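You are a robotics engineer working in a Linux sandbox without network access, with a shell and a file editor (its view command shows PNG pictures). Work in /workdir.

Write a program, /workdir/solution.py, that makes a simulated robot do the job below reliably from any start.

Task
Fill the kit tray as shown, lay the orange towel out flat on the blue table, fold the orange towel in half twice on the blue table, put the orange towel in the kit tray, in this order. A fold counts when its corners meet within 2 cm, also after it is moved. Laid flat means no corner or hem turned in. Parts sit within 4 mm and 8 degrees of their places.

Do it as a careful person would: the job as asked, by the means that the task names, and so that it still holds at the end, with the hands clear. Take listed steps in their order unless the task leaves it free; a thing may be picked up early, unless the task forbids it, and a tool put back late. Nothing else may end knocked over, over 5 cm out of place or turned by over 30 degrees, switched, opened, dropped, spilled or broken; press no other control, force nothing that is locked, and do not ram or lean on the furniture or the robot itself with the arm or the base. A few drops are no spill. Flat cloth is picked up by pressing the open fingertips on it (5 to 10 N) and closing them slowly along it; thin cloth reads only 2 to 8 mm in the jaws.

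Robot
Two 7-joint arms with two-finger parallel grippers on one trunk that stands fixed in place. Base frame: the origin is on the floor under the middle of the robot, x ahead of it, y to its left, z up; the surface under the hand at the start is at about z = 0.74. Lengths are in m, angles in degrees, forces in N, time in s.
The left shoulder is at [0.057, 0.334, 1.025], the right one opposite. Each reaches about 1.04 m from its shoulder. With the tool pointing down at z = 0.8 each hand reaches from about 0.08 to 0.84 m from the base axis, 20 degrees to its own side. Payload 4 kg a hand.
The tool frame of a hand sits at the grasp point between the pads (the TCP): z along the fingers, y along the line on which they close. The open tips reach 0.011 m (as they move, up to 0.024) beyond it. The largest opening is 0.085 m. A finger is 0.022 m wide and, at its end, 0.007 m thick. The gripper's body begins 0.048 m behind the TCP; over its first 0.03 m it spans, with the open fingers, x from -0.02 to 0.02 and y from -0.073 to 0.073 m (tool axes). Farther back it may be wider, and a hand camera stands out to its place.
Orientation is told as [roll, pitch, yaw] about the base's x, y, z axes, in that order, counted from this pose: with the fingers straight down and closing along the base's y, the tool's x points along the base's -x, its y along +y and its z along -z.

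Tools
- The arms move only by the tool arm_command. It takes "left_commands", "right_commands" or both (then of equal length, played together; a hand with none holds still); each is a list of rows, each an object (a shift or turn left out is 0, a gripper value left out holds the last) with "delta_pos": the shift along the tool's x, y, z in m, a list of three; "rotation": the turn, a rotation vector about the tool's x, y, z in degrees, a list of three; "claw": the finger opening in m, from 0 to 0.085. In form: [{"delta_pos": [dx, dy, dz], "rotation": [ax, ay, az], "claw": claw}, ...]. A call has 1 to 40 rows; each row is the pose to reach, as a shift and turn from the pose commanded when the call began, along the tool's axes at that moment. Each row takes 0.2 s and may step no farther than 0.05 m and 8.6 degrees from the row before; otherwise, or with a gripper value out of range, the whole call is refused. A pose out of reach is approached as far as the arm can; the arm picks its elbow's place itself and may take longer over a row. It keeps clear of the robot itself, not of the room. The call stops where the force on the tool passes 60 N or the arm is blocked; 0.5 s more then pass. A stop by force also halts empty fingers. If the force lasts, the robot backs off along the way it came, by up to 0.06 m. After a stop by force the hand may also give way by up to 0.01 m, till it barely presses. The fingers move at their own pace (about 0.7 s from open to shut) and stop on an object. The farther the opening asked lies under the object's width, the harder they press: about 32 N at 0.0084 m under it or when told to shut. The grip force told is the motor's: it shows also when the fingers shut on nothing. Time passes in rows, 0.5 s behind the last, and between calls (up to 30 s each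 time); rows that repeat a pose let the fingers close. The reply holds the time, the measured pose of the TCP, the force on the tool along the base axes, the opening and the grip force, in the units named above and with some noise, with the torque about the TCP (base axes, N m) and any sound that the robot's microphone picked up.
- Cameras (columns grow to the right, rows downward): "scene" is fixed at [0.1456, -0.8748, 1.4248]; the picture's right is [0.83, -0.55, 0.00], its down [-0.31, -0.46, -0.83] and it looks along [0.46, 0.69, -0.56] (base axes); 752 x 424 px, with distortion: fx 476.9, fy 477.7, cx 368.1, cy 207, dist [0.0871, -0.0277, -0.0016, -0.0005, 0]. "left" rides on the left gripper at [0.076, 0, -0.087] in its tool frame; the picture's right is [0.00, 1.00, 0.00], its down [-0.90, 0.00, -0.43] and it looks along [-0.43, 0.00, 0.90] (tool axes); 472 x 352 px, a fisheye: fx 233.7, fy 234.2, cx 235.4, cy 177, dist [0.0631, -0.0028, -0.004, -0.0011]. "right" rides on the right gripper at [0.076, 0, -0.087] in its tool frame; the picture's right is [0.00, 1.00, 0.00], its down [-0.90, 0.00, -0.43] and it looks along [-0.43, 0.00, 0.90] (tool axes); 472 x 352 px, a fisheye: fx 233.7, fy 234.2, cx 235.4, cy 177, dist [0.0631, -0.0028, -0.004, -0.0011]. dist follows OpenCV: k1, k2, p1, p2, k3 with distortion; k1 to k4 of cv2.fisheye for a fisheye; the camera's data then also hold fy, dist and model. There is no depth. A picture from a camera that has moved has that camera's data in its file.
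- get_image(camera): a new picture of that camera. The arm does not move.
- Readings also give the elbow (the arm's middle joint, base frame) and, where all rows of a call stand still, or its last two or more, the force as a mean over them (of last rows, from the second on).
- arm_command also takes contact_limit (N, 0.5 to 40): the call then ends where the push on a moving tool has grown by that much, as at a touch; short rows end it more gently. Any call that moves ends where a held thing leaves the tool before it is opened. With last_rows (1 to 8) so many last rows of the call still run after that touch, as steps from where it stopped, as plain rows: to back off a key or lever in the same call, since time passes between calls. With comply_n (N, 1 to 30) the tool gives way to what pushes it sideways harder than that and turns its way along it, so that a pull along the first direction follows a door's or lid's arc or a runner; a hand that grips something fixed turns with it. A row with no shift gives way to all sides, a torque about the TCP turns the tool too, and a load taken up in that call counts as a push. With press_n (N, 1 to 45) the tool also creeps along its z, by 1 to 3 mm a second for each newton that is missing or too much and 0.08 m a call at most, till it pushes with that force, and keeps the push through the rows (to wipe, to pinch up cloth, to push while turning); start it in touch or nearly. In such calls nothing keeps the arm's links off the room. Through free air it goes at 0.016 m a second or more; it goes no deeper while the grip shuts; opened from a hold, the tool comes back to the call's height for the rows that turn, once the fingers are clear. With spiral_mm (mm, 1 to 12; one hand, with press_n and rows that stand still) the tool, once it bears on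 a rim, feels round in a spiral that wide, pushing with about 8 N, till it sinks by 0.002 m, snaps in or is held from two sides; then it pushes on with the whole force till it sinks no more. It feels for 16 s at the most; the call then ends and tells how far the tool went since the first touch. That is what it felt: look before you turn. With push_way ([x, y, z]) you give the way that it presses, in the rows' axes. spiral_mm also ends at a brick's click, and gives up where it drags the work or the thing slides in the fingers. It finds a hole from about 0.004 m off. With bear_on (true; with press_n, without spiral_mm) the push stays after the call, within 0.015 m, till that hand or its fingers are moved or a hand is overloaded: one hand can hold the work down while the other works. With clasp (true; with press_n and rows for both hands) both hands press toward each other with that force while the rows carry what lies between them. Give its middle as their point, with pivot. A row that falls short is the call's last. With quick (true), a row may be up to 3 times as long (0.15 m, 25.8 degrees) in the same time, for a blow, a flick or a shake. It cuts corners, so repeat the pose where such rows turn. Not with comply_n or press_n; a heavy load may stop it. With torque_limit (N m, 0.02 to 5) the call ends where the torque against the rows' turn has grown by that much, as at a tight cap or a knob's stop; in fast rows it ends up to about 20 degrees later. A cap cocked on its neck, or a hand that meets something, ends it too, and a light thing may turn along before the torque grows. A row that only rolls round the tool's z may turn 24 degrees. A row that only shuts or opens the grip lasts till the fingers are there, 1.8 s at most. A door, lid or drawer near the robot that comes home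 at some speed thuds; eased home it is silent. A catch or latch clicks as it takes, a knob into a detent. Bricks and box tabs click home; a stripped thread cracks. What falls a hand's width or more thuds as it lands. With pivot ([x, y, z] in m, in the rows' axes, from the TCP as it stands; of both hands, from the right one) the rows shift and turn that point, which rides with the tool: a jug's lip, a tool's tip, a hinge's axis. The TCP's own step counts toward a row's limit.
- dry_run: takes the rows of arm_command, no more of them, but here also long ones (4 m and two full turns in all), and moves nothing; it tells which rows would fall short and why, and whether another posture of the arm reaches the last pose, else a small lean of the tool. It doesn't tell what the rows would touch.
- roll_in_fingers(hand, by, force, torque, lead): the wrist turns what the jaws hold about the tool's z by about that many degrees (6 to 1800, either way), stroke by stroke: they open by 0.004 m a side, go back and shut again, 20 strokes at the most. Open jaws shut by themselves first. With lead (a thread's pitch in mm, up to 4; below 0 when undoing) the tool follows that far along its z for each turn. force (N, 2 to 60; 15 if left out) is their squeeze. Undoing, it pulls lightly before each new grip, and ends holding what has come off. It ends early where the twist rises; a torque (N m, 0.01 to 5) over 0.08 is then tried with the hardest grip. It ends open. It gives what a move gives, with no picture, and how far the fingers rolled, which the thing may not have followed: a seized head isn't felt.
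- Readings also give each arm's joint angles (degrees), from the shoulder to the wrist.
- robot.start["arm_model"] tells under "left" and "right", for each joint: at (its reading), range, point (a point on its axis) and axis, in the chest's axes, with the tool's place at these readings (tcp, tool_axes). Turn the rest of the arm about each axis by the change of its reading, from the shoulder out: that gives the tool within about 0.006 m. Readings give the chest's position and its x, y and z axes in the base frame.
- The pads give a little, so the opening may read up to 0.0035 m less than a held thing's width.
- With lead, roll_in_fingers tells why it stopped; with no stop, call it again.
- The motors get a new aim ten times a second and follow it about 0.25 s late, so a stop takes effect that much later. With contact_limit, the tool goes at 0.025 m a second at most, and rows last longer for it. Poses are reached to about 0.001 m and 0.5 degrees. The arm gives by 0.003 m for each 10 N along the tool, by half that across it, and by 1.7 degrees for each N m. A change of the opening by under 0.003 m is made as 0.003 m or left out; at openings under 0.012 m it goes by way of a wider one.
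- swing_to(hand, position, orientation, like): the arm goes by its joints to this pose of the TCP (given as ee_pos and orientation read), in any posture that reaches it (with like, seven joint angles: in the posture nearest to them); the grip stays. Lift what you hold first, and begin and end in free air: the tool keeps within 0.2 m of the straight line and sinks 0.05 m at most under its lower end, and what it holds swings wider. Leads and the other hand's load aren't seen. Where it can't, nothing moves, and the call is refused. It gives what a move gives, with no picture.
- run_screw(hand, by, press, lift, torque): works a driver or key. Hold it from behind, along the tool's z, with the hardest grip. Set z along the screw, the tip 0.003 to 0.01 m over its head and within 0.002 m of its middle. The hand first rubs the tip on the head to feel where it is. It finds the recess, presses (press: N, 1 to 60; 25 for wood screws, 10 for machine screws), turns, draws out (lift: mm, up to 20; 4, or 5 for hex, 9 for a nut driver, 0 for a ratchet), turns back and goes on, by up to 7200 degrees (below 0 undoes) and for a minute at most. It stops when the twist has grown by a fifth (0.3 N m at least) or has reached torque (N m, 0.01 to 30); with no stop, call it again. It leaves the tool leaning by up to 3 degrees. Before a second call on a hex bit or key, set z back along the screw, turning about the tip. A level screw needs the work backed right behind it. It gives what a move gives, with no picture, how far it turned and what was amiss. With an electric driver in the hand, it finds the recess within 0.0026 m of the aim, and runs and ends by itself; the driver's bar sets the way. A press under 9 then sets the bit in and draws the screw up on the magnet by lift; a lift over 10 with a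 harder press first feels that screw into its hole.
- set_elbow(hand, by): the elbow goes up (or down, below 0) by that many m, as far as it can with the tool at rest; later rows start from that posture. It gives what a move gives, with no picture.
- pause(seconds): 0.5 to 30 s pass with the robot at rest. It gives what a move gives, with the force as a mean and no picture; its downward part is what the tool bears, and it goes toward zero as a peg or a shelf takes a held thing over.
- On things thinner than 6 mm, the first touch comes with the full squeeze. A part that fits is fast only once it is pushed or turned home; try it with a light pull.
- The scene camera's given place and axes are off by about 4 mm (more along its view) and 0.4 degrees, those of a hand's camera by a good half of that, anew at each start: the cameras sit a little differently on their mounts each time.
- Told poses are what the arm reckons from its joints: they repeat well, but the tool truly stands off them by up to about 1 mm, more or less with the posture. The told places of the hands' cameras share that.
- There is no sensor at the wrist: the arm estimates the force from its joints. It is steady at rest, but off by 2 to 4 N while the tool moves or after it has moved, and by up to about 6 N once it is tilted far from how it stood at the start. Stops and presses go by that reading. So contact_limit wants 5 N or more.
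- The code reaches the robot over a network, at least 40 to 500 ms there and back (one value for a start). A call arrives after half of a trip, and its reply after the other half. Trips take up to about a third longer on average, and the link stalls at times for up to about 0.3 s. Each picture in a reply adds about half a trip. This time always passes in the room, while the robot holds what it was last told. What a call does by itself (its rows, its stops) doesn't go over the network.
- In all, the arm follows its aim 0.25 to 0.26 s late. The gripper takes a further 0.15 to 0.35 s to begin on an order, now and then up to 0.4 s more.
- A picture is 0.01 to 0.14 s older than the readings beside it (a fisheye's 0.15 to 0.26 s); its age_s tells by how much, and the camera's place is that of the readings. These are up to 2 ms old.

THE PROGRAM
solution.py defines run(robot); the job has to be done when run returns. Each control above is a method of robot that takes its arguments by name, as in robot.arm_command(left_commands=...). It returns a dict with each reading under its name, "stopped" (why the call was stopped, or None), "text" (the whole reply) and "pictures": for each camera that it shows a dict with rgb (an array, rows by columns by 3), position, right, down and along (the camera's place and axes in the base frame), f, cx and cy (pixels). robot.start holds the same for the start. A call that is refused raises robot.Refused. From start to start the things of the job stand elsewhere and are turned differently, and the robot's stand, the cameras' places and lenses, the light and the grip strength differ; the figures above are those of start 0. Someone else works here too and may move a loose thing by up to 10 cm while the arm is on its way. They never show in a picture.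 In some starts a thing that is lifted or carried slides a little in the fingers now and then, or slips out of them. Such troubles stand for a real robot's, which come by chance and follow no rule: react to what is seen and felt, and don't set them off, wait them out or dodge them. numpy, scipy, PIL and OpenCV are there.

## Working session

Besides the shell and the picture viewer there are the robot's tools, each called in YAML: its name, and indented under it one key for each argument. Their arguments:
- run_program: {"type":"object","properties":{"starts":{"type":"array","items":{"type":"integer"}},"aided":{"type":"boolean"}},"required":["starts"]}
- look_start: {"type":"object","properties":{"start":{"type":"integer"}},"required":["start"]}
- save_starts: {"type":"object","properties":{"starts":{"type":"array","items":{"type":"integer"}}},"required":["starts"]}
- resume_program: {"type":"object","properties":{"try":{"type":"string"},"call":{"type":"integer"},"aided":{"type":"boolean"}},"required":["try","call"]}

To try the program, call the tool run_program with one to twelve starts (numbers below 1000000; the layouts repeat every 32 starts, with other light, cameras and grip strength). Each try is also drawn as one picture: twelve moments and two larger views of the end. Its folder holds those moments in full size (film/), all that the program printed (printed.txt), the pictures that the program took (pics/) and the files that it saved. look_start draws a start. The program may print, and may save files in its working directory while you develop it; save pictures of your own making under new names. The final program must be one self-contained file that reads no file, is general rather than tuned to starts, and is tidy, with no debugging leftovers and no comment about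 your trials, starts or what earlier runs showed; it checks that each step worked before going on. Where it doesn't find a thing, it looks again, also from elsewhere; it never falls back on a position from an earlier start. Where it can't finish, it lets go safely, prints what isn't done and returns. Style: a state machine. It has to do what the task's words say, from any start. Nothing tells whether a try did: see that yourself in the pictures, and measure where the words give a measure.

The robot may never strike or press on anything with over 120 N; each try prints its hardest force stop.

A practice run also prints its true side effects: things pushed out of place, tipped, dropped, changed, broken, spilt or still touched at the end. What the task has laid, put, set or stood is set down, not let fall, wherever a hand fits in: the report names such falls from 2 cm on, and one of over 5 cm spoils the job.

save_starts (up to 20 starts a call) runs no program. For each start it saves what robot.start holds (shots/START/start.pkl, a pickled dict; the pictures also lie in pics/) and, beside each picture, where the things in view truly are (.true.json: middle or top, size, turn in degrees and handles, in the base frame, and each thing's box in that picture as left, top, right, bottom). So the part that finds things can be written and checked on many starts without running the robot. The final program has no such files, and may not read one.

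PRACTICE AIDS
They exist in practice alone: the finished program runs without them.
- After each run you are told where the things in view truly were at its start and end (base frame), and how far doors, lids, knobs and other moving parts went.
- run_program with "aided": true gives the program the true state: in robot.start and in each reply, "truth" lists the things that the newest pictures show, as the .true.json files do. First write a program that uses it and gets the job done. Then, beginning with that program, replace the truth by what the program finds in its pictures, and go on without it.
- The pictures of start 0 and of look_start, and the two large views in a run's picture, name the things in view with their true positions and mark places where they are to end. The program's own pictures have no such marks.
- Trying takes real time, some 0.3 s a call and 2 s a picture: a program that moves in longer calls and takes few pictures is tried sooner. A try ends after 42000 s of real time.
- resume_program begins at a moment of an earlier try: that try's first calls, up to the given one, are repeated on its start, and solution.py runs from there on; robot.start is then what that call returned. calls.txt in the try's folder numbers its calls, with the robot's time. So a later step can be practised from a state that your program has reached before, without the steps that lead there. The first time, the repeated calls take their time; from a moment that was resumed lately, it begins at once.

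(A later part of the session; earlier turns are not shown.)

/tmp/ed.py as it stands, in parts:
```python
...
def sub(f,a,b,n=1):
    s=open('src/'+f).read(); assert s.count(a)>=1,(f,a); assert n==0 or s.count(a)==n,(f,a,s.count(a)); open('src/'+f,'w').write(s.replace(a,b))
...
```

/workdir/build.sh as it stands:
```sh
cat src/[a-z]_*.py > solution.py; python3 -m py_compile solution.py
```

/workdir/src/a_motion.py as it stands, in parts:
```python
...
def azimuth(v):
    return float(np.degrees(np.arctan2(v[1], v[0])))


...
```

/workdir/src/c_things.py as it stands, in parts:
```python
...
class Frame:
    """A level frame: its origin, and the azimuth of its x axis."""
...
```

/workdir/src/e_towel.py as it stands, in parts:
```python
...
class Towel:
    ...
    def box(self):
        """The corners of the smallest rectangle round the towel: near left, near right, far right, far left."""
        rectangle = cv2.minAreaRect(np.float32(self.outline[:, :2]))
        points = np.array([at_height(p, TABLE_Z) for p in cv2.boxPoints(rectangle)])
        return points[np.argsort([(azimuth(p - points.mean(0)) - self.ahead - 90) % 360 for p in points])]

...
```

```bash
cd /workdir && cat src/f_job.py
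```

```text
# ---------------------------------------------------------------- looking and travelling

TRAVEL_Z = 0.91
THINNEST_CLOTH, DOUBLED_CLOTH = 0.0012, 0.0062  # what one layer and two read at least in the jaws
FULL_BITE = 0.0116  # what four layers read at least, when each lies looped between the pads
# Ways to look at a spot, in order of preference: the hand's tilt and the slant of the line of sight.
FROM_ABOVE = ((12, 0), (22, 10), (32, 20), (42, 30), (55, 42), (0, -12), (-10, -22))
OBLIQUELY = ((-5, -27), (35, 30), (45, 38), (10, -12), (55, 45))


class Robot(Arms):
    """The arms with their cameras."""

    def __init__(self, robot):
        super().__init__(robot)
        self.mount_error = {}

    def view(self, hand):
        picture = self.robot.get_image(camera=hand)["pictures"][hand]
        view = View(picture, self.pose(hand), np.clip(self.width(hand), 0, OPEN))
        return view.remounted(self.mount_error.get(hand, np.zeros(6)))

    @staticmethod
    def viewpoint(hand, target, height, turn=0.0, ways=FROM_ABOVE):
        """A pose for looking at the target, turned as nearly as can be by that much from the arm's line."""
        for easing, (tilt, slant) in itertools.product((1, 0.7, 0.4, 0), ways):
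            head = azimuth(target - SHOULDER[hand]) + easing * turn
            camera = target + height * (UP - np.tan(np.radians(slant)) * unit(head))
            pose = Pose.of_camera(camera, head, tilt)
            if in_reach(hand, pose):
                return pose
        raise Setback(f"the {hand} hand cannot look there")

    @staticmethod
    def rest_pose(hand):
        bearing = 55 * SIDE[hand]
        return Pose(at_height(SHOULDER[hand] + 0.54 * unit(bearing), 1.04), bearing, 15)

    def route(self, hand, goal, lowest=TRAVEL_Z):
        """A way over the tops of the things on the table that keeps the wrist away from the shoulder."""
        ends = self.pose(hand).raised_to(lowest), goal.raised_to(lowest)
        closest = min(0.54, *(flat_distance(pose.p, SHOULDER[hand]) for pose in ends))
        knots = [[*pose.p - SHOULDER[hand], wrist_turn(hand, pose), pose.tilt, pose.roll] for pose in ends]
        poses = []
        for x, y, z, turn, tilt, roll in np.linspace(*knots, 5):
            bearing, stretch = azimuth((x, y)), max(np.hypot(x, y), closest)
            poses.append(Pose(SHOULDER[hand] + stretch * unit(bearing) + z * UP, bearing + turn, tilt, roll))
        return [*(within_reach(hand, pose) for pose in poses), goal]

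    def travel(self, goals, claw=None):
        self.move({hand: self.route(hand, goal) for hand, goal in goals.items()}, claw=claw)
        if any(self.is_bent_back(hand) for hand in goals):
            raise Setback("an elbow has swung behind its shoulder")

    def rest(self, *hands):
        """Parks hands out to their own sides, in the plain posture."""
        routes = {hand: self.route(hand, self.rest_pose(hand)) for hand in hands
                  if flat_distance(self.pose(hand).p, self.rest_pose(hand).p) > 0.02}
        stopped = routes and self.follow(routes, claw=OPEN)
        for hand in hands:
            if stopped or self.is_twisted(hand):
                self.unwind(hand, self.rest_pose(hand))

    def make_way_for(self, hand):
        self.rest(*(other for other in HANDS if other != hand))

    def look(self, poses):
        """Pictures from the given pose of each hand."""
        self.travel(poses, claw=OPEN)
        for hand, pose in poses.items():
            if self.is_twisted(hand) and pose.p[2] > TRAVEL_Z + 0.12:
                self.unwind(hand, pose)
        self.stay(poses, [None])
        return [self.view(hand) for hand in poses]

    def look_round(self, hand, target, height, turns, ways=FROM_ABOVE):
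        self.make_way_for(hand)
        return [self.look({hand: self.viewpoint(hand, target, height, turn, ways)})[0] for turn in turns]

    def lower_until_touch(self, hand, depth, step=0.003):
        self.follow({hand: [self.pose(hand).shifted(-depth * UP)]}, step=step, contact_limit=7)

    def rise(self, hand):
        self.follow({hand: [within_reach(hand, self.pose(hand).raised_to(TRAVEL_Z))]}, step=0.02)

    def slide_cloth(self, start, end, turn):
        """Presses the open fingertips on the cloth, and takes it along over the table."""
        hand = nearer_hand(start)
        head = azimuth(start - SHOULDER[hand]) - turn / 2
        self.make_way_for(hand)
        self.travel({hand: reaching(hand, at_height(start, TABLE_Z + 0.05), head)}, claw=0.08)
        self.lower_until_touch(hand, 0.07, step=0.005)
        here = self.pose(hand)
        there = replace(here.shifted(at_height(end - start, 0.0)), head=here.head + turn)
        self.follow({hand: [here, there]}, step=0.006, press_n=4.5)
        self.rise(hand)

    def pinch(self, pinches, press, least_width=THINNEST_CLOTH):
        """Presses the open fingertips on the cloth and closes them slowly along it."""
        hands = [pinch.hand for pinch in pinches]
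        opening = pinches[0].opening
        if not all(pinch.pose for pinch in pinches):
            raise Setback("the towel lies out of reach")
        self.travel({pinch.hand: pinch.pose.shifted(0.025 * UP) for pinch in pinches}, claw=opening)
        self.follow({pinch.hand: [pinch.pose.shifted(0.003 * UP)] for pinch in pinches}, step=0.005, contact_limit=12)
        self.stay(hands, [None] * 4, press_n=press)
        for _ in range(3):
            self.work_one_finger({pinch.hand: pinch.inward for pinch in pinches}, opening, 0.0, press_n=press)
            if not self.reading["stopped"]:
                break
            opening = min(opening, max(self.width(hand) for hand in hands))
        log("GRIP", [self.width(hand) for hand in hands])
        if min(self.width(hand) for hand in hands) < least_width:
            sweep = 0.04 if self.hands_with_cloth() else 0.0
            self.release_cloth({pinch.hand: pinch.inward + 180 for pinch in pinches}, sweep, -0.004)
            raise Setback("the fingers missed a layer of the towel")

    def hands_with_cloth(self):
        return [hand for hand in HANDS if THINNEST_CLOTH < self.width(hand) < 0.03]

    def carry_cloth(self, paths, step=0.03):
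        self.move(paths, step=step)
        if not set(paths) <= set(self.hands_with_cloth()):
            raise Setback("the towel has slipped out")

    def release_cloth(self, outward, sweep, sink=0.0):
        """Opens each hand toward its azimuth, and strokes the cloth out that way with the other finger."""
        self.work_one_finger({hand: way + 180 for hand, way in outward.items()}, 0.004, 0.05)
        ends = {hand: reaching(hand, self.pose(hand).tips() + sweep * unit(way) - sink * UP, self.pose(hand).head)
                for hand, way in outward.items()}
        self.move({hand: [end, end.shifted(0.04 * UP)] for hand, end in ends.items()}, step=0.01)

    def move_folded_cloth(self, hand, path):
        """Lifts the pinched corners a little, takes them along the path, and lets them unroll there."""
        here = self.pose(hand)
        path = [reaching(hand, here.tips() + 0.02 * UP, here.head), *path]
        self.carry_cloth({hand: path}, step=0.018)
        self.work_one_finger({hand: path[-1].head + 90}, 0.012, OPEN)
        self.rise(hand)


# ---------------------------------------------------------------- the job

HANGING = 0.365
# Depth on the table and height of the fingertips. The low hem is dragged first, so that it trails.
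LAYING_BACK = ((0.3, HANGING), (0.42, HANGING), (0.42, 0.315), (0.32, 0.28), (0.16, 0.265), (0.22, HANGING),
               *[(0.42, HANGING)] * 3, (0.42, 0.315), (0.32, 0.285), (0.19, 0.17), (0.09, 0.05), (0.05, 0.01))
LAYING_FORTH = ((0.2, HANGING), (-0.05, HANGING), (-0.05, 0.27), (0.1, 0.25), (0.22, 0.15), (0.31, 0.05), (0.355, 0.01))
# Place along the table and height of the fingertips.
TRAILING_PATH = (0.1, 0.45), (0.25, 0.48), (0.25, 0.42), (0.13, 0.37), (-0.17, 0.07), (-0.25, 0.02)
# Distance short of the far hem, height of the fingertips and the left hand's turn.
FIRST_FOLD = (0.2, 0.18, -100), (0.14, 0.15, -80), (0.08, 0.1, -65), (0.04, 0.05, -52), (0.024, 0.018, -45)
# Distance short of the right edge and height of the fingertips.
SECOND_FOLD = (0.28, 0.045), (0.23, 0.1), (0.17, 0.118), (0.11, 0.1), (0.071, 0.06), (0.057, 0.028)
# The fingertips outward and left of their last place, and their height. The push back squares the layers.
STOWING_PATH = ((-0.005, 0.26, 0.05), (-0.005, 0.19, 0.085), (-0.005, 0.12, 0.085), (-0.005, 0.0, 0.075),
                (0.007, -0.032, 0.029), (-0.003, 0.01, 0.029))
STOWING_TURN = 63
HEAP_FOLLOWS = 0.9  # the share of the hand's turn that a crumpled towel makes under the fingertips
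# The first fold is laid a little to the right, as the second one pushes its inner layers out.
FOLD_SKEW = 0.0, -0.0065, 0.8
HALF_HAND_GAP = 0.145
FROM_CREASE = 0.097, 0.098  # where the second fold is taken up and laid down
CORNER_TOLERANCE = 0.02
FARTHEST_POCKET = 0.85
TRIES_PER_STEP = 40


class Job:
    """A state machine: each state is a method that returns the next state."""

    def __init__(self, robot):
        self.robot = Robot(robot)
        self.refusal = robot.Refused
        self.checkpoint = self.get_bearings  # the state to go on from after a setback
        self.tries = 0  # spent on the present step
        self.table = self.tray = self.bench = self.towel = self.transfer = self.held = self.doubted = None
        self.loose = {}  # the parts outside their pockets, as last seen
        self.filled, self.failed_poses = [], []
        self.by_near_hem, self.area_before, self.stalls = True, 0.0, 0  # of the last tries at spreading the towel
        self.tray_home = None  # the tray as it stood before it was drawn nearer
        self.towel_spot = None  # where the last move should have left the towel

    def run(self):
        state = self.get_bearings
        while state:
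            log("STATE", state.__name__)
            try:
                state = state()
            except (Setback, self.refusal) as trouble:
                log("SETBACK", trouble)
                print(f"Setback in {state.__name__}: {trouble}")
                self.tries += 1
                state = None if state == self.give_up else self.recover
            if state and self.tries > TRIES_PER_STEP:
                state = self.give_up

    @property
    def variation(self):
        """A small shift that makes each new look a different one."""
        return -0.06 * np.sin(2.0 * self.tries)

    def put_held_part_aside(self):
        robot, grasp = self.robot, self.held
        self.held = None
        if robot.width(grasp.hand) > grasp.span - 0.008:
            here = robot.pose(grasp.hand)
            terrain = self.terrain(without=grasp.part.kind)
            spots = nearest(terrain.free_spots(0.05), here.p, 30)
            if transfer := plan_set_down(grasp, here.tilt, spots, terrain):
                path = carry_path(grasp, here, transfer.place, terrain, clearance=0.025)
                robot.follow({grasp.hand: path + [transfer.place.shifted(0.025 * UP)]})
            robot.lower_until_touch(grasp.hand, 0.16, step=0.005)
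        robot.stay([grasp.hand], [grasp.span + POCKET_PLAY, None])

    def put_towel_down(self):
        robot, self.area_before = self.robot, 0.0
        if hands := robot.hands_with_cloth():
            poses = {hand: robot.pose(hand) for hand in hands}
            robot.follow({hand: [pose.shifted((TABLE_Z + 2 * LAYER - pose.tips()[2]) * UP)]
                          for hand, pose in poses.items()}, step=0.005, contact_limit=7)
            robot.stay(hands, [0.05])

    def clear_hands(self):
        """Sets down what is held, and parks the hands."""
        if self.held:
            self.put_held_part_aside()
        elif not self.wanted:
            self.put_towel_down()
        for hand in HANDS:
            self.robot.rise(hand)
        self.robot.rest(*HANDS)

    def recover(self):
        """Clears the hands and looks again."""
        if self.transfer:
            self.failed_poses += [self.transfer.grasp.pose, self.transfer.place]
            self.transfer = None
        if not self.wanted and any(self.robot.pose(hand).p[2] > TRAVEL_Z for hand in self.robot.hands_with_cloth()):
            return self.trail_towel
        self.clear_hands()
        return self.checkpoint

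    def give_up(self):
        steps = [f"put the {kind.name} into its pocket" for kind in KIT if kind not in self.filled]
        reached = {self.check_first_fold: 1, self.check_second_fold: 1, self.check_stowed: 2}.get(self.checkpoint, 0)
        steps += ["lay the towel out flat", "fold the towel twice", "put the towel into the tray"][reached:]
        print("Not done: " + "; ".join(steps) + ".")
        self.clear_hands()

    def finish(self):
        self.clear_hands()
        print("Done: the tray is filled, and the towel lies folded in it.")

    def get_bearings(self):
        """Finds the table and the tray, and calibrates the camera that will work there."""
        robot = self.robot
        poses = {hand: Pose(np.array([0.55 + self.variation, 0.32 * SIDE[hand], 1.1]), 0, 20) for hand in HANDS}
        for hand in HANDS:
            robot.unwind(hand, poses[hand])
        views = robot.look(poses)
        self.table = find_table(views)
        self.tray = find_tray(self.table, views)
        if not self.tray:
            raise Setback("the tray is not in sight")
        hand = nearer_hand(self.tray.origin)
        views = robot.look_round(hand, at_height(self.tray.origin, Tray.INSERT_Z), 0.23, (-80, 0, 80))
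        robot.mount_error[hand] = calibrate(self.tray, views)
        self.see_tray([view.remounted(robot.mount_error[hand]) for view in views])
        return self.survey

    # ------------------------------------------------------------ filling the tray

    @property
    def wanted(self):
        """The next part on the card."""
        return next((kind for kind in KIT if kind not in self.filled), None)

    def terrain(self, without=None):
        parts = [seated(kind, self.tray) for kind in self.filled]
        parts += [part for kind, part in self.loose.items() if kind is not without]
        return Terrain(self.table, self.tray, parts, [self.towel.outline] if self.wanted else [], self.failed_poses)

    def see_tray(self, views):
        """Follows the tray, which is light and shifts. Returns whether it was seen."""
        tray, share = max((fit_tray(self.tray, view) for view in views), key=lambda fit: fit[1])
        tray = tray if share > 0.45 else find_tray(self.table, views)
        self.tray = tray or self.tray
        check_tray(self, share)
        return tray is not None

    def survey(self):
        """Looks over the whole table."""
        robot, table = self.robot, self.table
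        self.checkpoint, shift = self.survey, self.variation
        targets = {"left": table.point(0.22 + shift, table.left_end - 0.18 + shift),
                   "right": self.tray.point(-0.1 + shift, 0.0)}
< truncated lines 299-449 >
...ld.hand
        self.robot.move({hand: [self.transfer.place.shifted(0.013 * UP)]}, step=0.015)
        self.robot.lower_until_touch(hand, 0.025)
        self.let_part_go()
        return self.choose_move

    def insert_part(self):
        """Lowers the part into its pocket, feeling round for it if it lands on the rim."""
        robot, grasp, kind = self.robot, self.held, self.wanted
        hand, before = grasp.hand, self.tray
        depth = Tray.INSERT_Z - Tray.SEAT_Z
        robot.stay([hand], [None])
        self.see_tray([robot.view(hand)])
        check_part(self, grasp.carried_to(robot.pose(hand)), "held")
        if flat_distance(before.pocket(kind), self.tray.pocket(kind)) > 0.015:
            raise Setback("the tray has moved")
        planned = self.transfer.place
        place = grasp.setting_on(self.tray.pocket(kind), planned.head + self.tray.ahead - before.ahead, planned.tilt)

        def left_to_go():
            log("DEPTH %.1f" % (1e3 * (robot.pose(hand).p[2] - place.p[2])))
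            return robot.pose(hand).p[2] - place.p[2]

        above = place.shifted((depth + 0.015) * UP)
        robot.move({hand: [above.raised_to(robot.pose(hand).p[2]), above]}, step=0.015)
        robot.follow({hand: [above.shifted(-0.003 * UP), place.shifted(-0.006 * UP)]}, step=0.003, contact_limit=7)
        self.check_hold()
        if abs(left_to_go() - depth) < 0.007:
            robot.stay([hand], [None, None], press_n=10, spiral_mm=6, push_way=(-UP @ place.axes).tolist())
        if left_to_go() > depth - 0.007:
            raise Setback(f"the {kind.name} does not go into its pocket")
        self.let_part_go()
        return self.choose_move

    # ------------------------------------------------------------ the towel

    def see_towel(self, target, height, layers):
        views = self.robot.look_round(nearer_hand(self.tray.origin), target, height, (10, -45))
        self.towel = Towel(self.table, self.bench.ahead, views, layers)
        self.towel_spot = self.towel.box.mean(0)
        check_towel(self, layers)
        return views

    def look_over_bench(self):
        self.see_tray(self.see_towel(self.bench.point(0.19, self.variation / 2), 0.45, layers=1))

    def inspect_towel(self):
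        self.checkpoint, self.bench = self.inspect_towel, Bench.for_both_arms(self.table, self.tray)
        self.look_over_bench()
        if self.table.coordinates(self.towel.outline.mean(0))[0] < 0.09:
            return self.slide_towel_from_edge
        return self.fold_once if self.towel.is_flat else self.pick_towel_up

    def slide_towel_from_edge(self):
        self.tries += 1
        middle = self.towel.outline.mean(0)
        self.robot.slide_cloth(middle, middle + 0.12 * unit(self.table.ahead), 0)
        return self.inspect_towel

    def take_one_layer(self, pinches):
        robot = self.robot
        self.tries += 1
        robot.pinch(pinches, press=7 if pinches[0].slope else 5)
        self.checkpoint = self.inspect_towel
        again = [pinch.on_top() for pinch in pinches if pinch.slope and robot.width(pinch.hand) > DOUBLED_CLOTH]
        if again and all(pinch.pose and abs(pinch.pose.tilt) < 20 for pinch in again):
            robot.release_cloth({pinch.hand: pinch.inward + 180 for pinch in again}, 0.0)
            robot.pinch(again, press=5)
        robot.carry_cloth({pinch.hand: [robot.pose(pinch.hand).shifted(0.08 * UP)] for pinch in pinches})

    def turn_to_the_front(self, hem):
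        """Slides the towel round till this hem is the near one."""
        bench, middle = self.bench, self.towel.outline.mean(0)
        own = Frame(middle, bench.ahead + hem.turn)
        depth, across = own.coordinates(self.towel.outline)[0].max(), own.coordinates(hem.last.point)[1]
        self.robot.slide_cloth(middle, bench.point(0.39 - depth, -0.195 - across), -hem.turn / HEAP_FOLLOWS)
        self.look_over_bench()

    def choose_hem(self, sides):
        """The likeliest hem that both hands get at. On a sideways bench the towel may have to be turned for that."""
        for may_turn in (self.bench.is_sideways, self.bench.is_sideways, False):
            terrain, hems = self.terrain(), find_hems(self.towel, self.bench, sides)
            handy = next((hem for hem in hems if hem.is_handy(terrain)), None)
            if not (hems and may_turn) or (handy and handy.doubt < hems[0].doubt + 2):
                return handy
            self.turn_to_the_front(hems[0])
            sides = (True,)

    def pick_towel_up(self):
        """Takes the towel by the ends of a hem; where that has not helped, by the opposite hem, then by one corner."""
        gain = (self.towel.area - self.area_before) / (TOWEL_SIDE ** 2 - self.area_before)
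        self.area_before = max(self.area_before, min(self.towel.area, 0.97 * TOWEL_SIDE ** 2))
        self.stalls = 0 if gain > 0.2 else self.stalls + 1
        sides = {0: (True, False), 1: (not self.by_near_hem,)}.get(self.stalls, ())
        if hem := self.choose_hem(sides):
            self.by_near_hem = hem.is_near or self.bench.is_sideways
            self.take_one_layer(hem.pinches)
            return self.spread_towel
        pinch = plan_single_pinch(self.towel, self.terrain())
        self.robot.make_way_for(pinch.hand)
        self.take_one_layer([pinch])
        return self.trail_towel

    def undo_first_fold(self):
        far_right, far_left = self.towel.outermost[2:]
        self.checkpoint, self.by_near_hem, self.area_before = self.inspect_towel, False, 0.0
        self.take_one_layer([Pinch.of_corner(hand, corner, self.bench).on_top()
                             for hand, corner in zip(HANDS, (far_left, far_right))])
        return self.spread_towel

    def shake_out(self):
        """Takes the folded towel by its upper corners, so that it opens as it hangs."""
        hand, corner = nearer_hand(self.tray.origin), self.towel.outermost[FAR_RIGHT]
        pinch = Pinch(hand, corner.point, corner.inward, corner.inward - 90, opening=0.056, gap=0.004, slope=0)
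        self.robot.make_way_for(hand)
        self.take_one_layer([pinch if pinch.is_possible(self.terrain()) else Pinch.of_middle(hand, self.towel)])
        return self.trail_towel

    def spread_towel(self):
        """Lets the towel hang, draws its hem taut, and lays it down with that hem last."""
        robot, bench = self.robot, self.bench
        stations, turn = (LAYING_BACK, 45) if self.by_near_hem else (LAYING_FORTH, -45)

        def paths(aside, stations):
            return {hand: [reaching(hand, bench.point(depth, side * aside, TABLE_Z + height),
                                    bench.ahead + side * turn + bench.half_turn(hand, turn))
                           for depth, height in stations] for hand, side in SIDE.items()}

        def half_gap():
            return flat_distance(*(robot.pose(hand).tips() for hand in HANDS)) / 2

        robot.carry_cloth({hand: robot.route(hand, first, TABLE_Z)[1:-1] + [second]
                           for hand, (first, second) in paths(min(half_gap(), 0.125), stations[:2]).items()})
        robot.follow({hand: [robot.pose(hand).shifted((0.147 - half_gap()) * side * unit(bench.ahead + 90))]
                      for hand, side in SIDE.items()}, step=0.002, contact_limit=5)
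        log("GAP %.3f" % half_gap(), robot.width("left"), robot.width("right"))
        robot.carry_cloth(paths(half_gap(), stations[2:]))
        robot.release_cloth({hand: bench.ahead + side * (turn + 90) for hand, side in SIDE.items()}, 0.04, 0.005)
        return self.inspect_towel

    def trail_towel(self):
        """Lets the towel hang from one hand and draws it out along the table, which brings a hem to light."""
        robot = self.robot
        self.checkpoint, self.area_before = self.inspect_towel, 0.0
        hand, *others = robot.hands_with_cloth()
        if others:
            robot.stay(others, [0.05])
        here, lane = robot.pose(hand), self.bench.lane(hand)
        robot.carry_cloth({hand: [reaching(hand, here.tips() + 0.05 * UP, here.head)]})
        robot.make_way_for(hand)
        robot.carry_cloth({hand: [reaching(hand, lane.point(along, 0.0, TABLE_Z + height), self.table.ahead)
                                  for along, height in TRAILING_PATH]})
        robot.release_cloth({hand: lane.ahead + 180}, 0.04)
        return self.inspect_towel

    def glance(self, hand, layers, find, expected):
        """Where a corner or an edge of the towel lies by now, as a hand sees it in mid-fold."""
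        self.robot.stay([hand], [None])
        seen = find(Towel(self.table, self.bench.ahead, [self.robot.view(hand)], layers), expected)
        check_glance(self, hand, layers, seen, expected)
        return seen if flat_distance(seen, expected) < 0.1 / layers else expected

    def fold_once(self):
        """Lifts the near corners, which draws the far hem into easy reach, and lays them on its corners."""
        robot, bench = self.robot, self.bench
        near_left, near_right, far_right, far_left = self.towel.outermost
        swap = {hand: bench.half_turn(hand, -90) for hand in HANDS}
        robot.pinch([Pinch(hand, corner.point, corner.inward, wrap(corner.inward - 90 * SIDE[hand] + swap[hand]))
                     for hand, corner in zip(HANDS, (near_left, near_right))], press=7)

        def paths(left, right, stations):
            hem = Frame((left + right) / 2, azimuth(left - right) - 90).nudged(*FOLD_SKEW)
            return {hand: [reaching(hand, hem.point(-short, side * HALF_HAND_GAP, TABLE_Z + height),
                                    hem.ahead + side * turn + swap[hand]) for short, height, turn in stations]
                    for hand, side in SIDE.items()}

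        drawn = 0.08 if bench.is_sideways else 0.155
        ends = [corner.point - drawn * unit(bench.ahead) for corner in (far_left, far_right)]
        robot.carry_cloth(paths(*ends, [(0.335 - drawn, 0.06, -135), *FIRST_FOLD[:-2]]))
        ends = [self.glance(hand, 1, Towel.corner_near, end) for hand, end in zip(HANDS, ends)]
        robot.carry_cloth(paths(*ends, FIRST_FOLD[-2:]), step=0.02)
        outward = {hand: robot.pose(hand).head + 90 * side + swap[hand] for hand, side in SIDE.items()}
        robot.release_cloth(outward, 0.05, 0.007)
        self.towel_spot = np.mean(ends, axis=0) - TOWEL_SIDE / 4 * unit(bench.ahead)
        return self.check_first_fold

    def corners_meet(self, index, layers):
        """Looks straight down on the corners that lie at this corner of the towel's box."""
        spot, onward = np.roll(self.towel.box, -index, axis=0)[:2]
        view, = self.robot.look_round(nearer_hand(spot), spot, 0.22, (0,))
        spread = corner_spread(view, Frame(spot, azimuth(onward - spot)), layers)
        log("SPREAD %.1f" % (1e3 * spread), layers, index, *spot[:2], azimuth(onward - spot), view.position - spot)
        return spread < CORNER_TOLERANCE

    def check_first_fold(self):
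        self.checkpoint = self.check_first_fold
        self.see_towel(self.towel_spot, 0.33, layers=2)
        if self.towel.is_folded_once and self.corners_meet(FAR_RIGHT, 2) and self.corners_meet(FAR_LEFT, 2):
            return self.fold_again
        return self.shake_out if self.bench.is_sideways else self.undo_first_fold

    def fold_again(self):
        """Takes both layers at the left edge and lays them on the right one."""
        robot, hand = self.robot, "left"
        crease = [corner.point for corner in self.towel.outermost[:2]]
        rightward = azimuth(crease[1] - crease[0])
        start, end = (self.towel.edge_near(point + by * unit(rightward + 90)) for point, by in zip(crease, FROM_CREASE))
        pinch = Pinch(hand, start, rightward, rightward + 90, opening=0.056, gap=0.008, slope=9)
        robot.make_way_for(hand)
        robot.pinch([pinch], press=10, least_width=DOUBLED_CLOTH)

        def path(edge, stations):
            return {hand: [reaching(hand, edge - short * unit(rightward) + height * UP, pinch.head)
                           for short, height in stations]}

        robot.carry_cloth(path(end, SECOND_FOLD[:-2]), step=0.02)
        shift = (self.glance(hand, 3, Towel.edge_near, end) - end) @ unit(rightward)
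        robot.carry_cloth(path(end + shift * unit(rightward), SECOND_FOLD[-2:]), step=0.02)
        robot.release_cloth({hand: rightward}, 0.045, 0.003)
        self.towel_spot = self.towel_spot + TOWEL_SIDE / 4 * unit(rightward)
        return self.check_second_fold

    def check_second_fold(self):
        self.checkpoint = self.check_second_fold
        self.see_towel(self.towel_spot, 0.28, layers=4)
        if not (self.towel.is_folded_twice and self.corners_meet(FAR_RIGHT, 4)):
            return self.shake_out
        return self.turn_folded_towel if self.bench.is_sideways else self.take_folded_towel

    def turn_folded_towel(self):
        """Slides the towel round, so that its open side faces the tray."""
        start, self.towel_spot = self.towel_spot, self.bench.point(0.27, -0.06)
        self.bench = Bench.across(self.table, self.tray)
        self.robot.slide_cloth(start, self.towel_spot, 90)
        return self.check_second_fold

    def take_folded_towel(self):
        """Pinches the four corners. A thin bite lets the lowest one creep out, so it is taken anew."""
        robot, hand = self.robot, nearer_hand(self.tray.origin)
        self.look_at_tray()
        for least in (FULL_BITE, FULL_BITE, 0.0):
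            ahead = self.towel.frame.ahead
            robot.pinch([Pinch(hand, self.towel.outermost[FAR_RIGHT].point, ahead + 135, ahead + 45,
                               opening=OPEN, gap=0.002, slope=8)], press=12, least_width=0.008)
            if robot.width(hand) > least:
                return self.stow_towel
            robot.move_folded_cloth(hand, [])
            self.see_towel(self.towel_spot, 0.28, layers=4)

    def stow_towel(self):
        """Draws the towel over the rim into the tray."""
        robot, hand = self.robot, nearer_hand(self.tray.origin)
        bed, head = Frame(self.tray.bed_middle, self.tray.ahead), self.tray.ahead + STOWING_TURN
        x, y = self.towel.frame.coordinates(robot.pose(hand).tips())
        room = OPEN / 2 * unit(head - 90)  # the hand goes this much farther as it opens
        path = [reaching(hand, bed.point(x + out, y + left, TABLE_Z + height) + room, head).shifted(-room)
                for out, left, height in STOWING_PATH]
        robot.move_folded_cloth(hand, path)
        return self.check_stowed

    def check_stowed(self):
        self.checkpoint = self.check_stowed
        self.see_tray(self.see_towel(self.tray.bed_middle, 0.28, layers=5))
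        is_stowed = self.towel.is_folded_twice and self.tray.bed_holds(self.towel.outline)
        return self.finish if is_stowed and self.corners_meet(FAR_RIGHT, 5) else self.shake_out


def run(robot):
    try: Trial(Spy(robot)).run()
    except Exception: log(__import__('traceback').format_exc())
```

```bash
cd /workdir && cat dev/ed.py; cat dev/res.py; cat dev/z_trial_full.py; echo ------; cat src/z_trial.py | tail -20; cat dev/last.sh; cat dev/d2.sh; tail -5 runs/106_*/log.txt | head -30
```

```text
import re
def sub(f,a,b,n=1):
    s=open('src/'+f).read(); assert s.count(a)>=1,(f,a); assert n==0 or s.count(a)==n,(f,a,s.count(a)); open('src/'+f,'w').write(s.replace(a,b))
def between(f,a,b,new):
    s=open('src/'+f).read(); i=s.index(a); j=s.index(b,i) if b else len(s); open('src/'+f,'w').write(s[:i]+new+s[j:])
# res.py run call state "overrides" -> z_trial for resuming a dev run at a towel state
import sys,re,pickle,os,numpy as np
run,call,state,over=sys.argv[1],int(sys.argv[2]),sys.argv[3],sys.argv[4]
S=pickle.load(open(f'runs/{run}/views.pkl','rb')); L=open(f'runs/{run}/log.txt').read()
n=max(k for k in S if k<=call); mounts={s['hand']:list(map(float,s['mount'])) for k,s in S.items() if k<=call}
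tb=[float(x) for x in re.search(r'TABLE (.*)',L)[1].split()]
pre=L[:re.search(r'#%d '%call,L).start()]; f=int(re.findall(r'#(\d+) pic',pre[:pre.rindex('TOWEL1')])[-1])
open('src/z_trial.py','w').write(f'''
class Trial(Job):
    def get_bearings(s):
        r = s.robot.robot; r.get_image(camera='scene'); T = r.truth; t = {S[n]['truth']['kit tray_top']}
        s.table = Table(np.array([{tb[0]}, {tb[1]}, 0]), {tb[2]}, 0, 0); s.tray = Tray(np.array(t['top']) + .157 * unit(t['yaw'] + 90), t['yaw'] + 90)
        y = s.table.coordinates(s.tray.origin)[1]; s.table = replace(s.table, right_end=y - .26, left_end=y + .93)
        s.filled = list(KIT); s.robot.mount_error = {{h: np.array(m) for h, m in {mounts}.items()}}
        s.bench = Bench.for_both_arms(s.table, s.tray); s.towel_spot = at_height(T['orange towel']['centre'], TABLE_Z)
        c = np.array({S[f]['truth']['orange towel']['own_corners']}); s.order = np.argsort([(azimuth(p - c.mean(0)) - s.bench.ahead - 90) % 360 for p in c])
        return s.{state}
    def recover(s): return None
    def shake_out(s): return None
    def corners_meet(s, *a): return True
{over}
''')
os.system('sh build.sh')
LAYOUTS=np.array([[0.661, 0.061], [0.589, 0.009], [0.495, 0.636], [0.59, 0.073], [0.73, 0.123], [0.692, 0.166], [0.682, -0.016], [0.667, 0.198], [0.647, 0.055], [0.628, 0.052], [0.673, 0.144], [0.679, 0.124], [0.767, 0.047], [0.747, 0.222], [0.634, 0.036], [0.671, 0.072], [0.719, 0.194], [0.706, -0.001], [0.607, -0.036], [0.625, 0.18], [0.712, 0.057], [0.649, 0.238], [0.661, 0.164], [0.616, 0.044], [0.668, 0.114], [0.609, 0.004], [0.739, 0.081], [0.683, 0.106], [0.633, 0.089], [0.612, 0.015], [0.66, 0.089], [0.643, -0.006]])
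class Trial(Job):
    looks = 0
    def __init__(s, robot):
        s.layout = np.linalg.norm(LAYOUTS - robot.truth['orange towel']['centre'][:2], axis=1).argmin(); s.v = s.layout % len(VARIANTS)
        log('SETBACK V%d' % s.v); globals().update(VARIANTS[s.v]); Job.__init__(s, robot)
    def inspect_towel(s):
        s.looks += 1
        return Job.inspect_towel(s) if s.looks < 22 else None
VARIANTS = [{}]
------
LAYOUTS=np.array([[0.661, 0.061], [0.589, 0.009], [0.495, 0.636], [0.59, 0.073], [0.73, 0.123], [0.692, 0.166], [0.682, -0.016], [0.667, 0.198], [0.647, 0.055], [0.628, 0.052], [0.673, 0.144], [0.679, 0.124], [0.767, 0.047], [0.747, 0.222], [0.634, 0.036], [0.671, 0.072], [0.719, 0.194], [0.706, -0.001], [0.607, -0.036], [0.625, 0.18], [0.712, 0.057], [0.649, 0.238], [0.661, 0.164], [0.616, 0.044], [0.668, 0.114], [0.609, 0.004], [0.739, 0.081], [0.683, 0.106], [0.633, 0.089], [0.612, 0.015], [0.66, 0.089], [0.643, -0.006]])
class Trial(Job):
    looks = 0
    def __init__(s, robot):
        s.layout = np.linalg.norm(LAYOUTS - robot.truth['orange towel']['centre'][:2], axis=1).argmin(); s.v = s.layout % len(VARIANTS)
        log('SETBACK V%d' % s.v); globals().update(VARIANTS[s.v]); Job.__init__(s, robot)
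    def inspect_towel(s):
        s.looks += 1
        return Job.inspect_towel(s) if s.looks < 22 else None
VARIANTS = [{}]
VARIANTS = [{}, dict(STOWING_PATH=STOWING_PATH + ((-0.003, 0.06, 0.029), (-0.003, 0.03, 0.029)))]
d=$(ls -dt runs/* | head -1); echo $d; grep -E "^(LC|TOWEL|GRIP|SETB|Trace|[A-Za-z]*Error)" $d/log.txt; date +%T
python3 dev/dg.py "$1" | sed -E 's/ [0-9.]+[FN](,[0-9.]+[FN])*//; s/ \[[0-9 ]+\]//; s/ >[0-9/]+//; s/^ [0-9]+: ([0-9.]+) t[0-9]+( +g[0-9/]+)*/ \1/; s/!a move ended early[^!]*/!slip /g' | tr -d '\n' | sed -E 's/[0-9]+_start/\n/g'; echotail: option used in invalid context -- 5
```

```bash
cd /workdir && for d in $(ls -d runs/106_* | head -2); do tail -n 4 $d/log.txt; done
python3 - <<'E'
exec(open('dev/ed.py').read())
sub('e_towel.py','''    @property
    def size(self):
''','''    @property
    def frame(self):
        return Frame(self.box.mean(0), azimuth(self.box[0] - self.box[1]) - 90)

    @property
    def size(self):
''')
E
cp src/z_trial.py dev/z_trial_v01.py
diff <(sed -n '/def stow_towel/,/def check_stowed/p' old/src_099/f_job.py) /dev/null
python3 dev/res.py 097_start238 299 check_second_fold ""
```

```text
    ahead = self.towel.frame.ahead
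            ^^^^^^^^^^^^^^^^
AttributeError: 'Towel' object has no attribute 'frame'

    ahead = self.towel.frame.ahead
            ^^^^^^^^^^^^^^^^
AttributeError: 'Towel' object has no attribute 'frame'

1,20d0
<     def stow_towel(self):
<         """Takes the towel by its four corners and draws it over the rim into the tray."""
<         self.look_at_tray()
<         robot, hand = self.robot, nearer_hand(self.tray.origin)
<         box, bed = self.towel.box, Frame(self.tray.bed_middle, self.tray.ahead)
<         packet = Frame(box.mean(0), azimuth(box[0] - box[1]) - 90)
<         pinch = Pinch(hand, self.towel.outermost[FAR_RIGHT].point, packet.ahead + 135, packet.ahead + 45,
<                       opening=OPEN, gap=0.002, slope=8)
<         robot.pinch([pinch], press=12, least_width=0.008)
<         tips, head = robot.pose(hand).tips(), bed.ahead + STOWING_TURN
<         x, y = packet.coordinates(tips)
<         room = pinch.opening / 2 * unit(head - 90)  # the hand goes this much farther as it opens
<         path = [reaching(hand, bed.point(x + out, y + left, TABLE_Z + height) + room, head).shifted(-room)
<                 for out, left, height in STOWING_PATH]
<         robot.carry_cloth({hand: [reaching(hand, tips + 0.02 * UP, pinch.head), *path]}, step=0.018)
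<         robot.work_one_finger({hand: head + 90}, 0.012, pinch.opening)
<         robot.rise(hand)
<         return self.check_stowed
< 
<     def check_stowed(self):
```

resume_program:
  try: "097_start238"
  call: 299
  aided: true

```text
start 238: the program ran to its end; ended at 746 s after 40 calls; force stops 0; side effects: none; picture: runs/107_start238/film.png
truly, at the start (base frame, m): gloss bottle middle [0.485, -0.045, 0.798], turned -96.0 degrees; rain repellent bottle middle [0.72, 0.401, 0.783], turned 45.0 degrees; scent vial middle [0.511, 0.31, 0.773], turned 19.0 degrees; wax pot middle [0.674, 0.282, 0.764], turned 23.0 degrees; applicator block middle [0.603, 0.214, 0.766], turned -167.0 degrees; orange towel middle [0.634, 0.036, 0.76], its own corners [[0.698, 0.1, 0.745], [0.712, -0.045, 0.744], [0.601, -0.1, 0.757], [0.564, 0.163, 0.743]], 35% lying open; blue table top [0.744, -0.11, 0.74], turned -90.0 degrees; kit tray top [0.545, -0.445, 0.744], turned -90.0 degrees
truly, at the end (base frame, m): gloss bottle middle [0.702, -0.347, 0.806], turned -126.0 degrees; rain repellent bottle middle [0.703, -0.397, 0.791], turned -104.0 degrees; scent vial middle [0.703, -0.436, 0.781], turned 34.0 degrees; wax pot middle [0.702, -0.488, 0.772], turned -116.0 degrees; applicator block middle [0.702, -0.545, 0.774], turned 90.0 degrees; orange towel middle [0.546, -0.439, 0.755], its own corners [[0.631, -0.497, 0.764], [0.637, -0.492, 0.747], [0.639, -0.507, 0.747], [0.639, -0.511, 0.754]], 26% lying open; blue table top [0.744, -0.11, 0.74], turned -90.0 degrees; kit tray top [0.545, -0.445, 0.744], turned -90.0 degrees; folded t-shirt middle [0.615, 0.878, 0.769], turned -89.0 degrees; folded t-shirt middle [0.611, 0.868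, 0.749], turned -91.0 degrees; wheel nut middle [0.49, -1.05, 0.755], turned -90.0 degrees; wheel nut middle [0.585, -1.04, 0.755], turned -90.0 degrees
Done: the tray is filled, and the towel lies folded in it.
```

```bash
cd /workdir && sh dev/last.sh
```

```text
runs/107_start238
TOWEL4 area 0.25 size 180 175 (6 -13) (11 -13) (11 -9) MAX 17 z [21 14  8  3]
GRIP [0.0111]
TOWEL4 area 0.24 size 184 174 (5 -16) (4 -16) (2 -8) MAX 17 z [21 13  7  3]
GRIP [0.0137]
TOWEL5 area 0.26 size 191 179 (6 -15) (6 -11) (7 4) MAX 19 z [24 14  7  7]
16:08:23
```

```bash
cd /workdir && cp dev/z_trial_v01.py src/z_trial.py && sh build.sh
```

```text
(no output)
```

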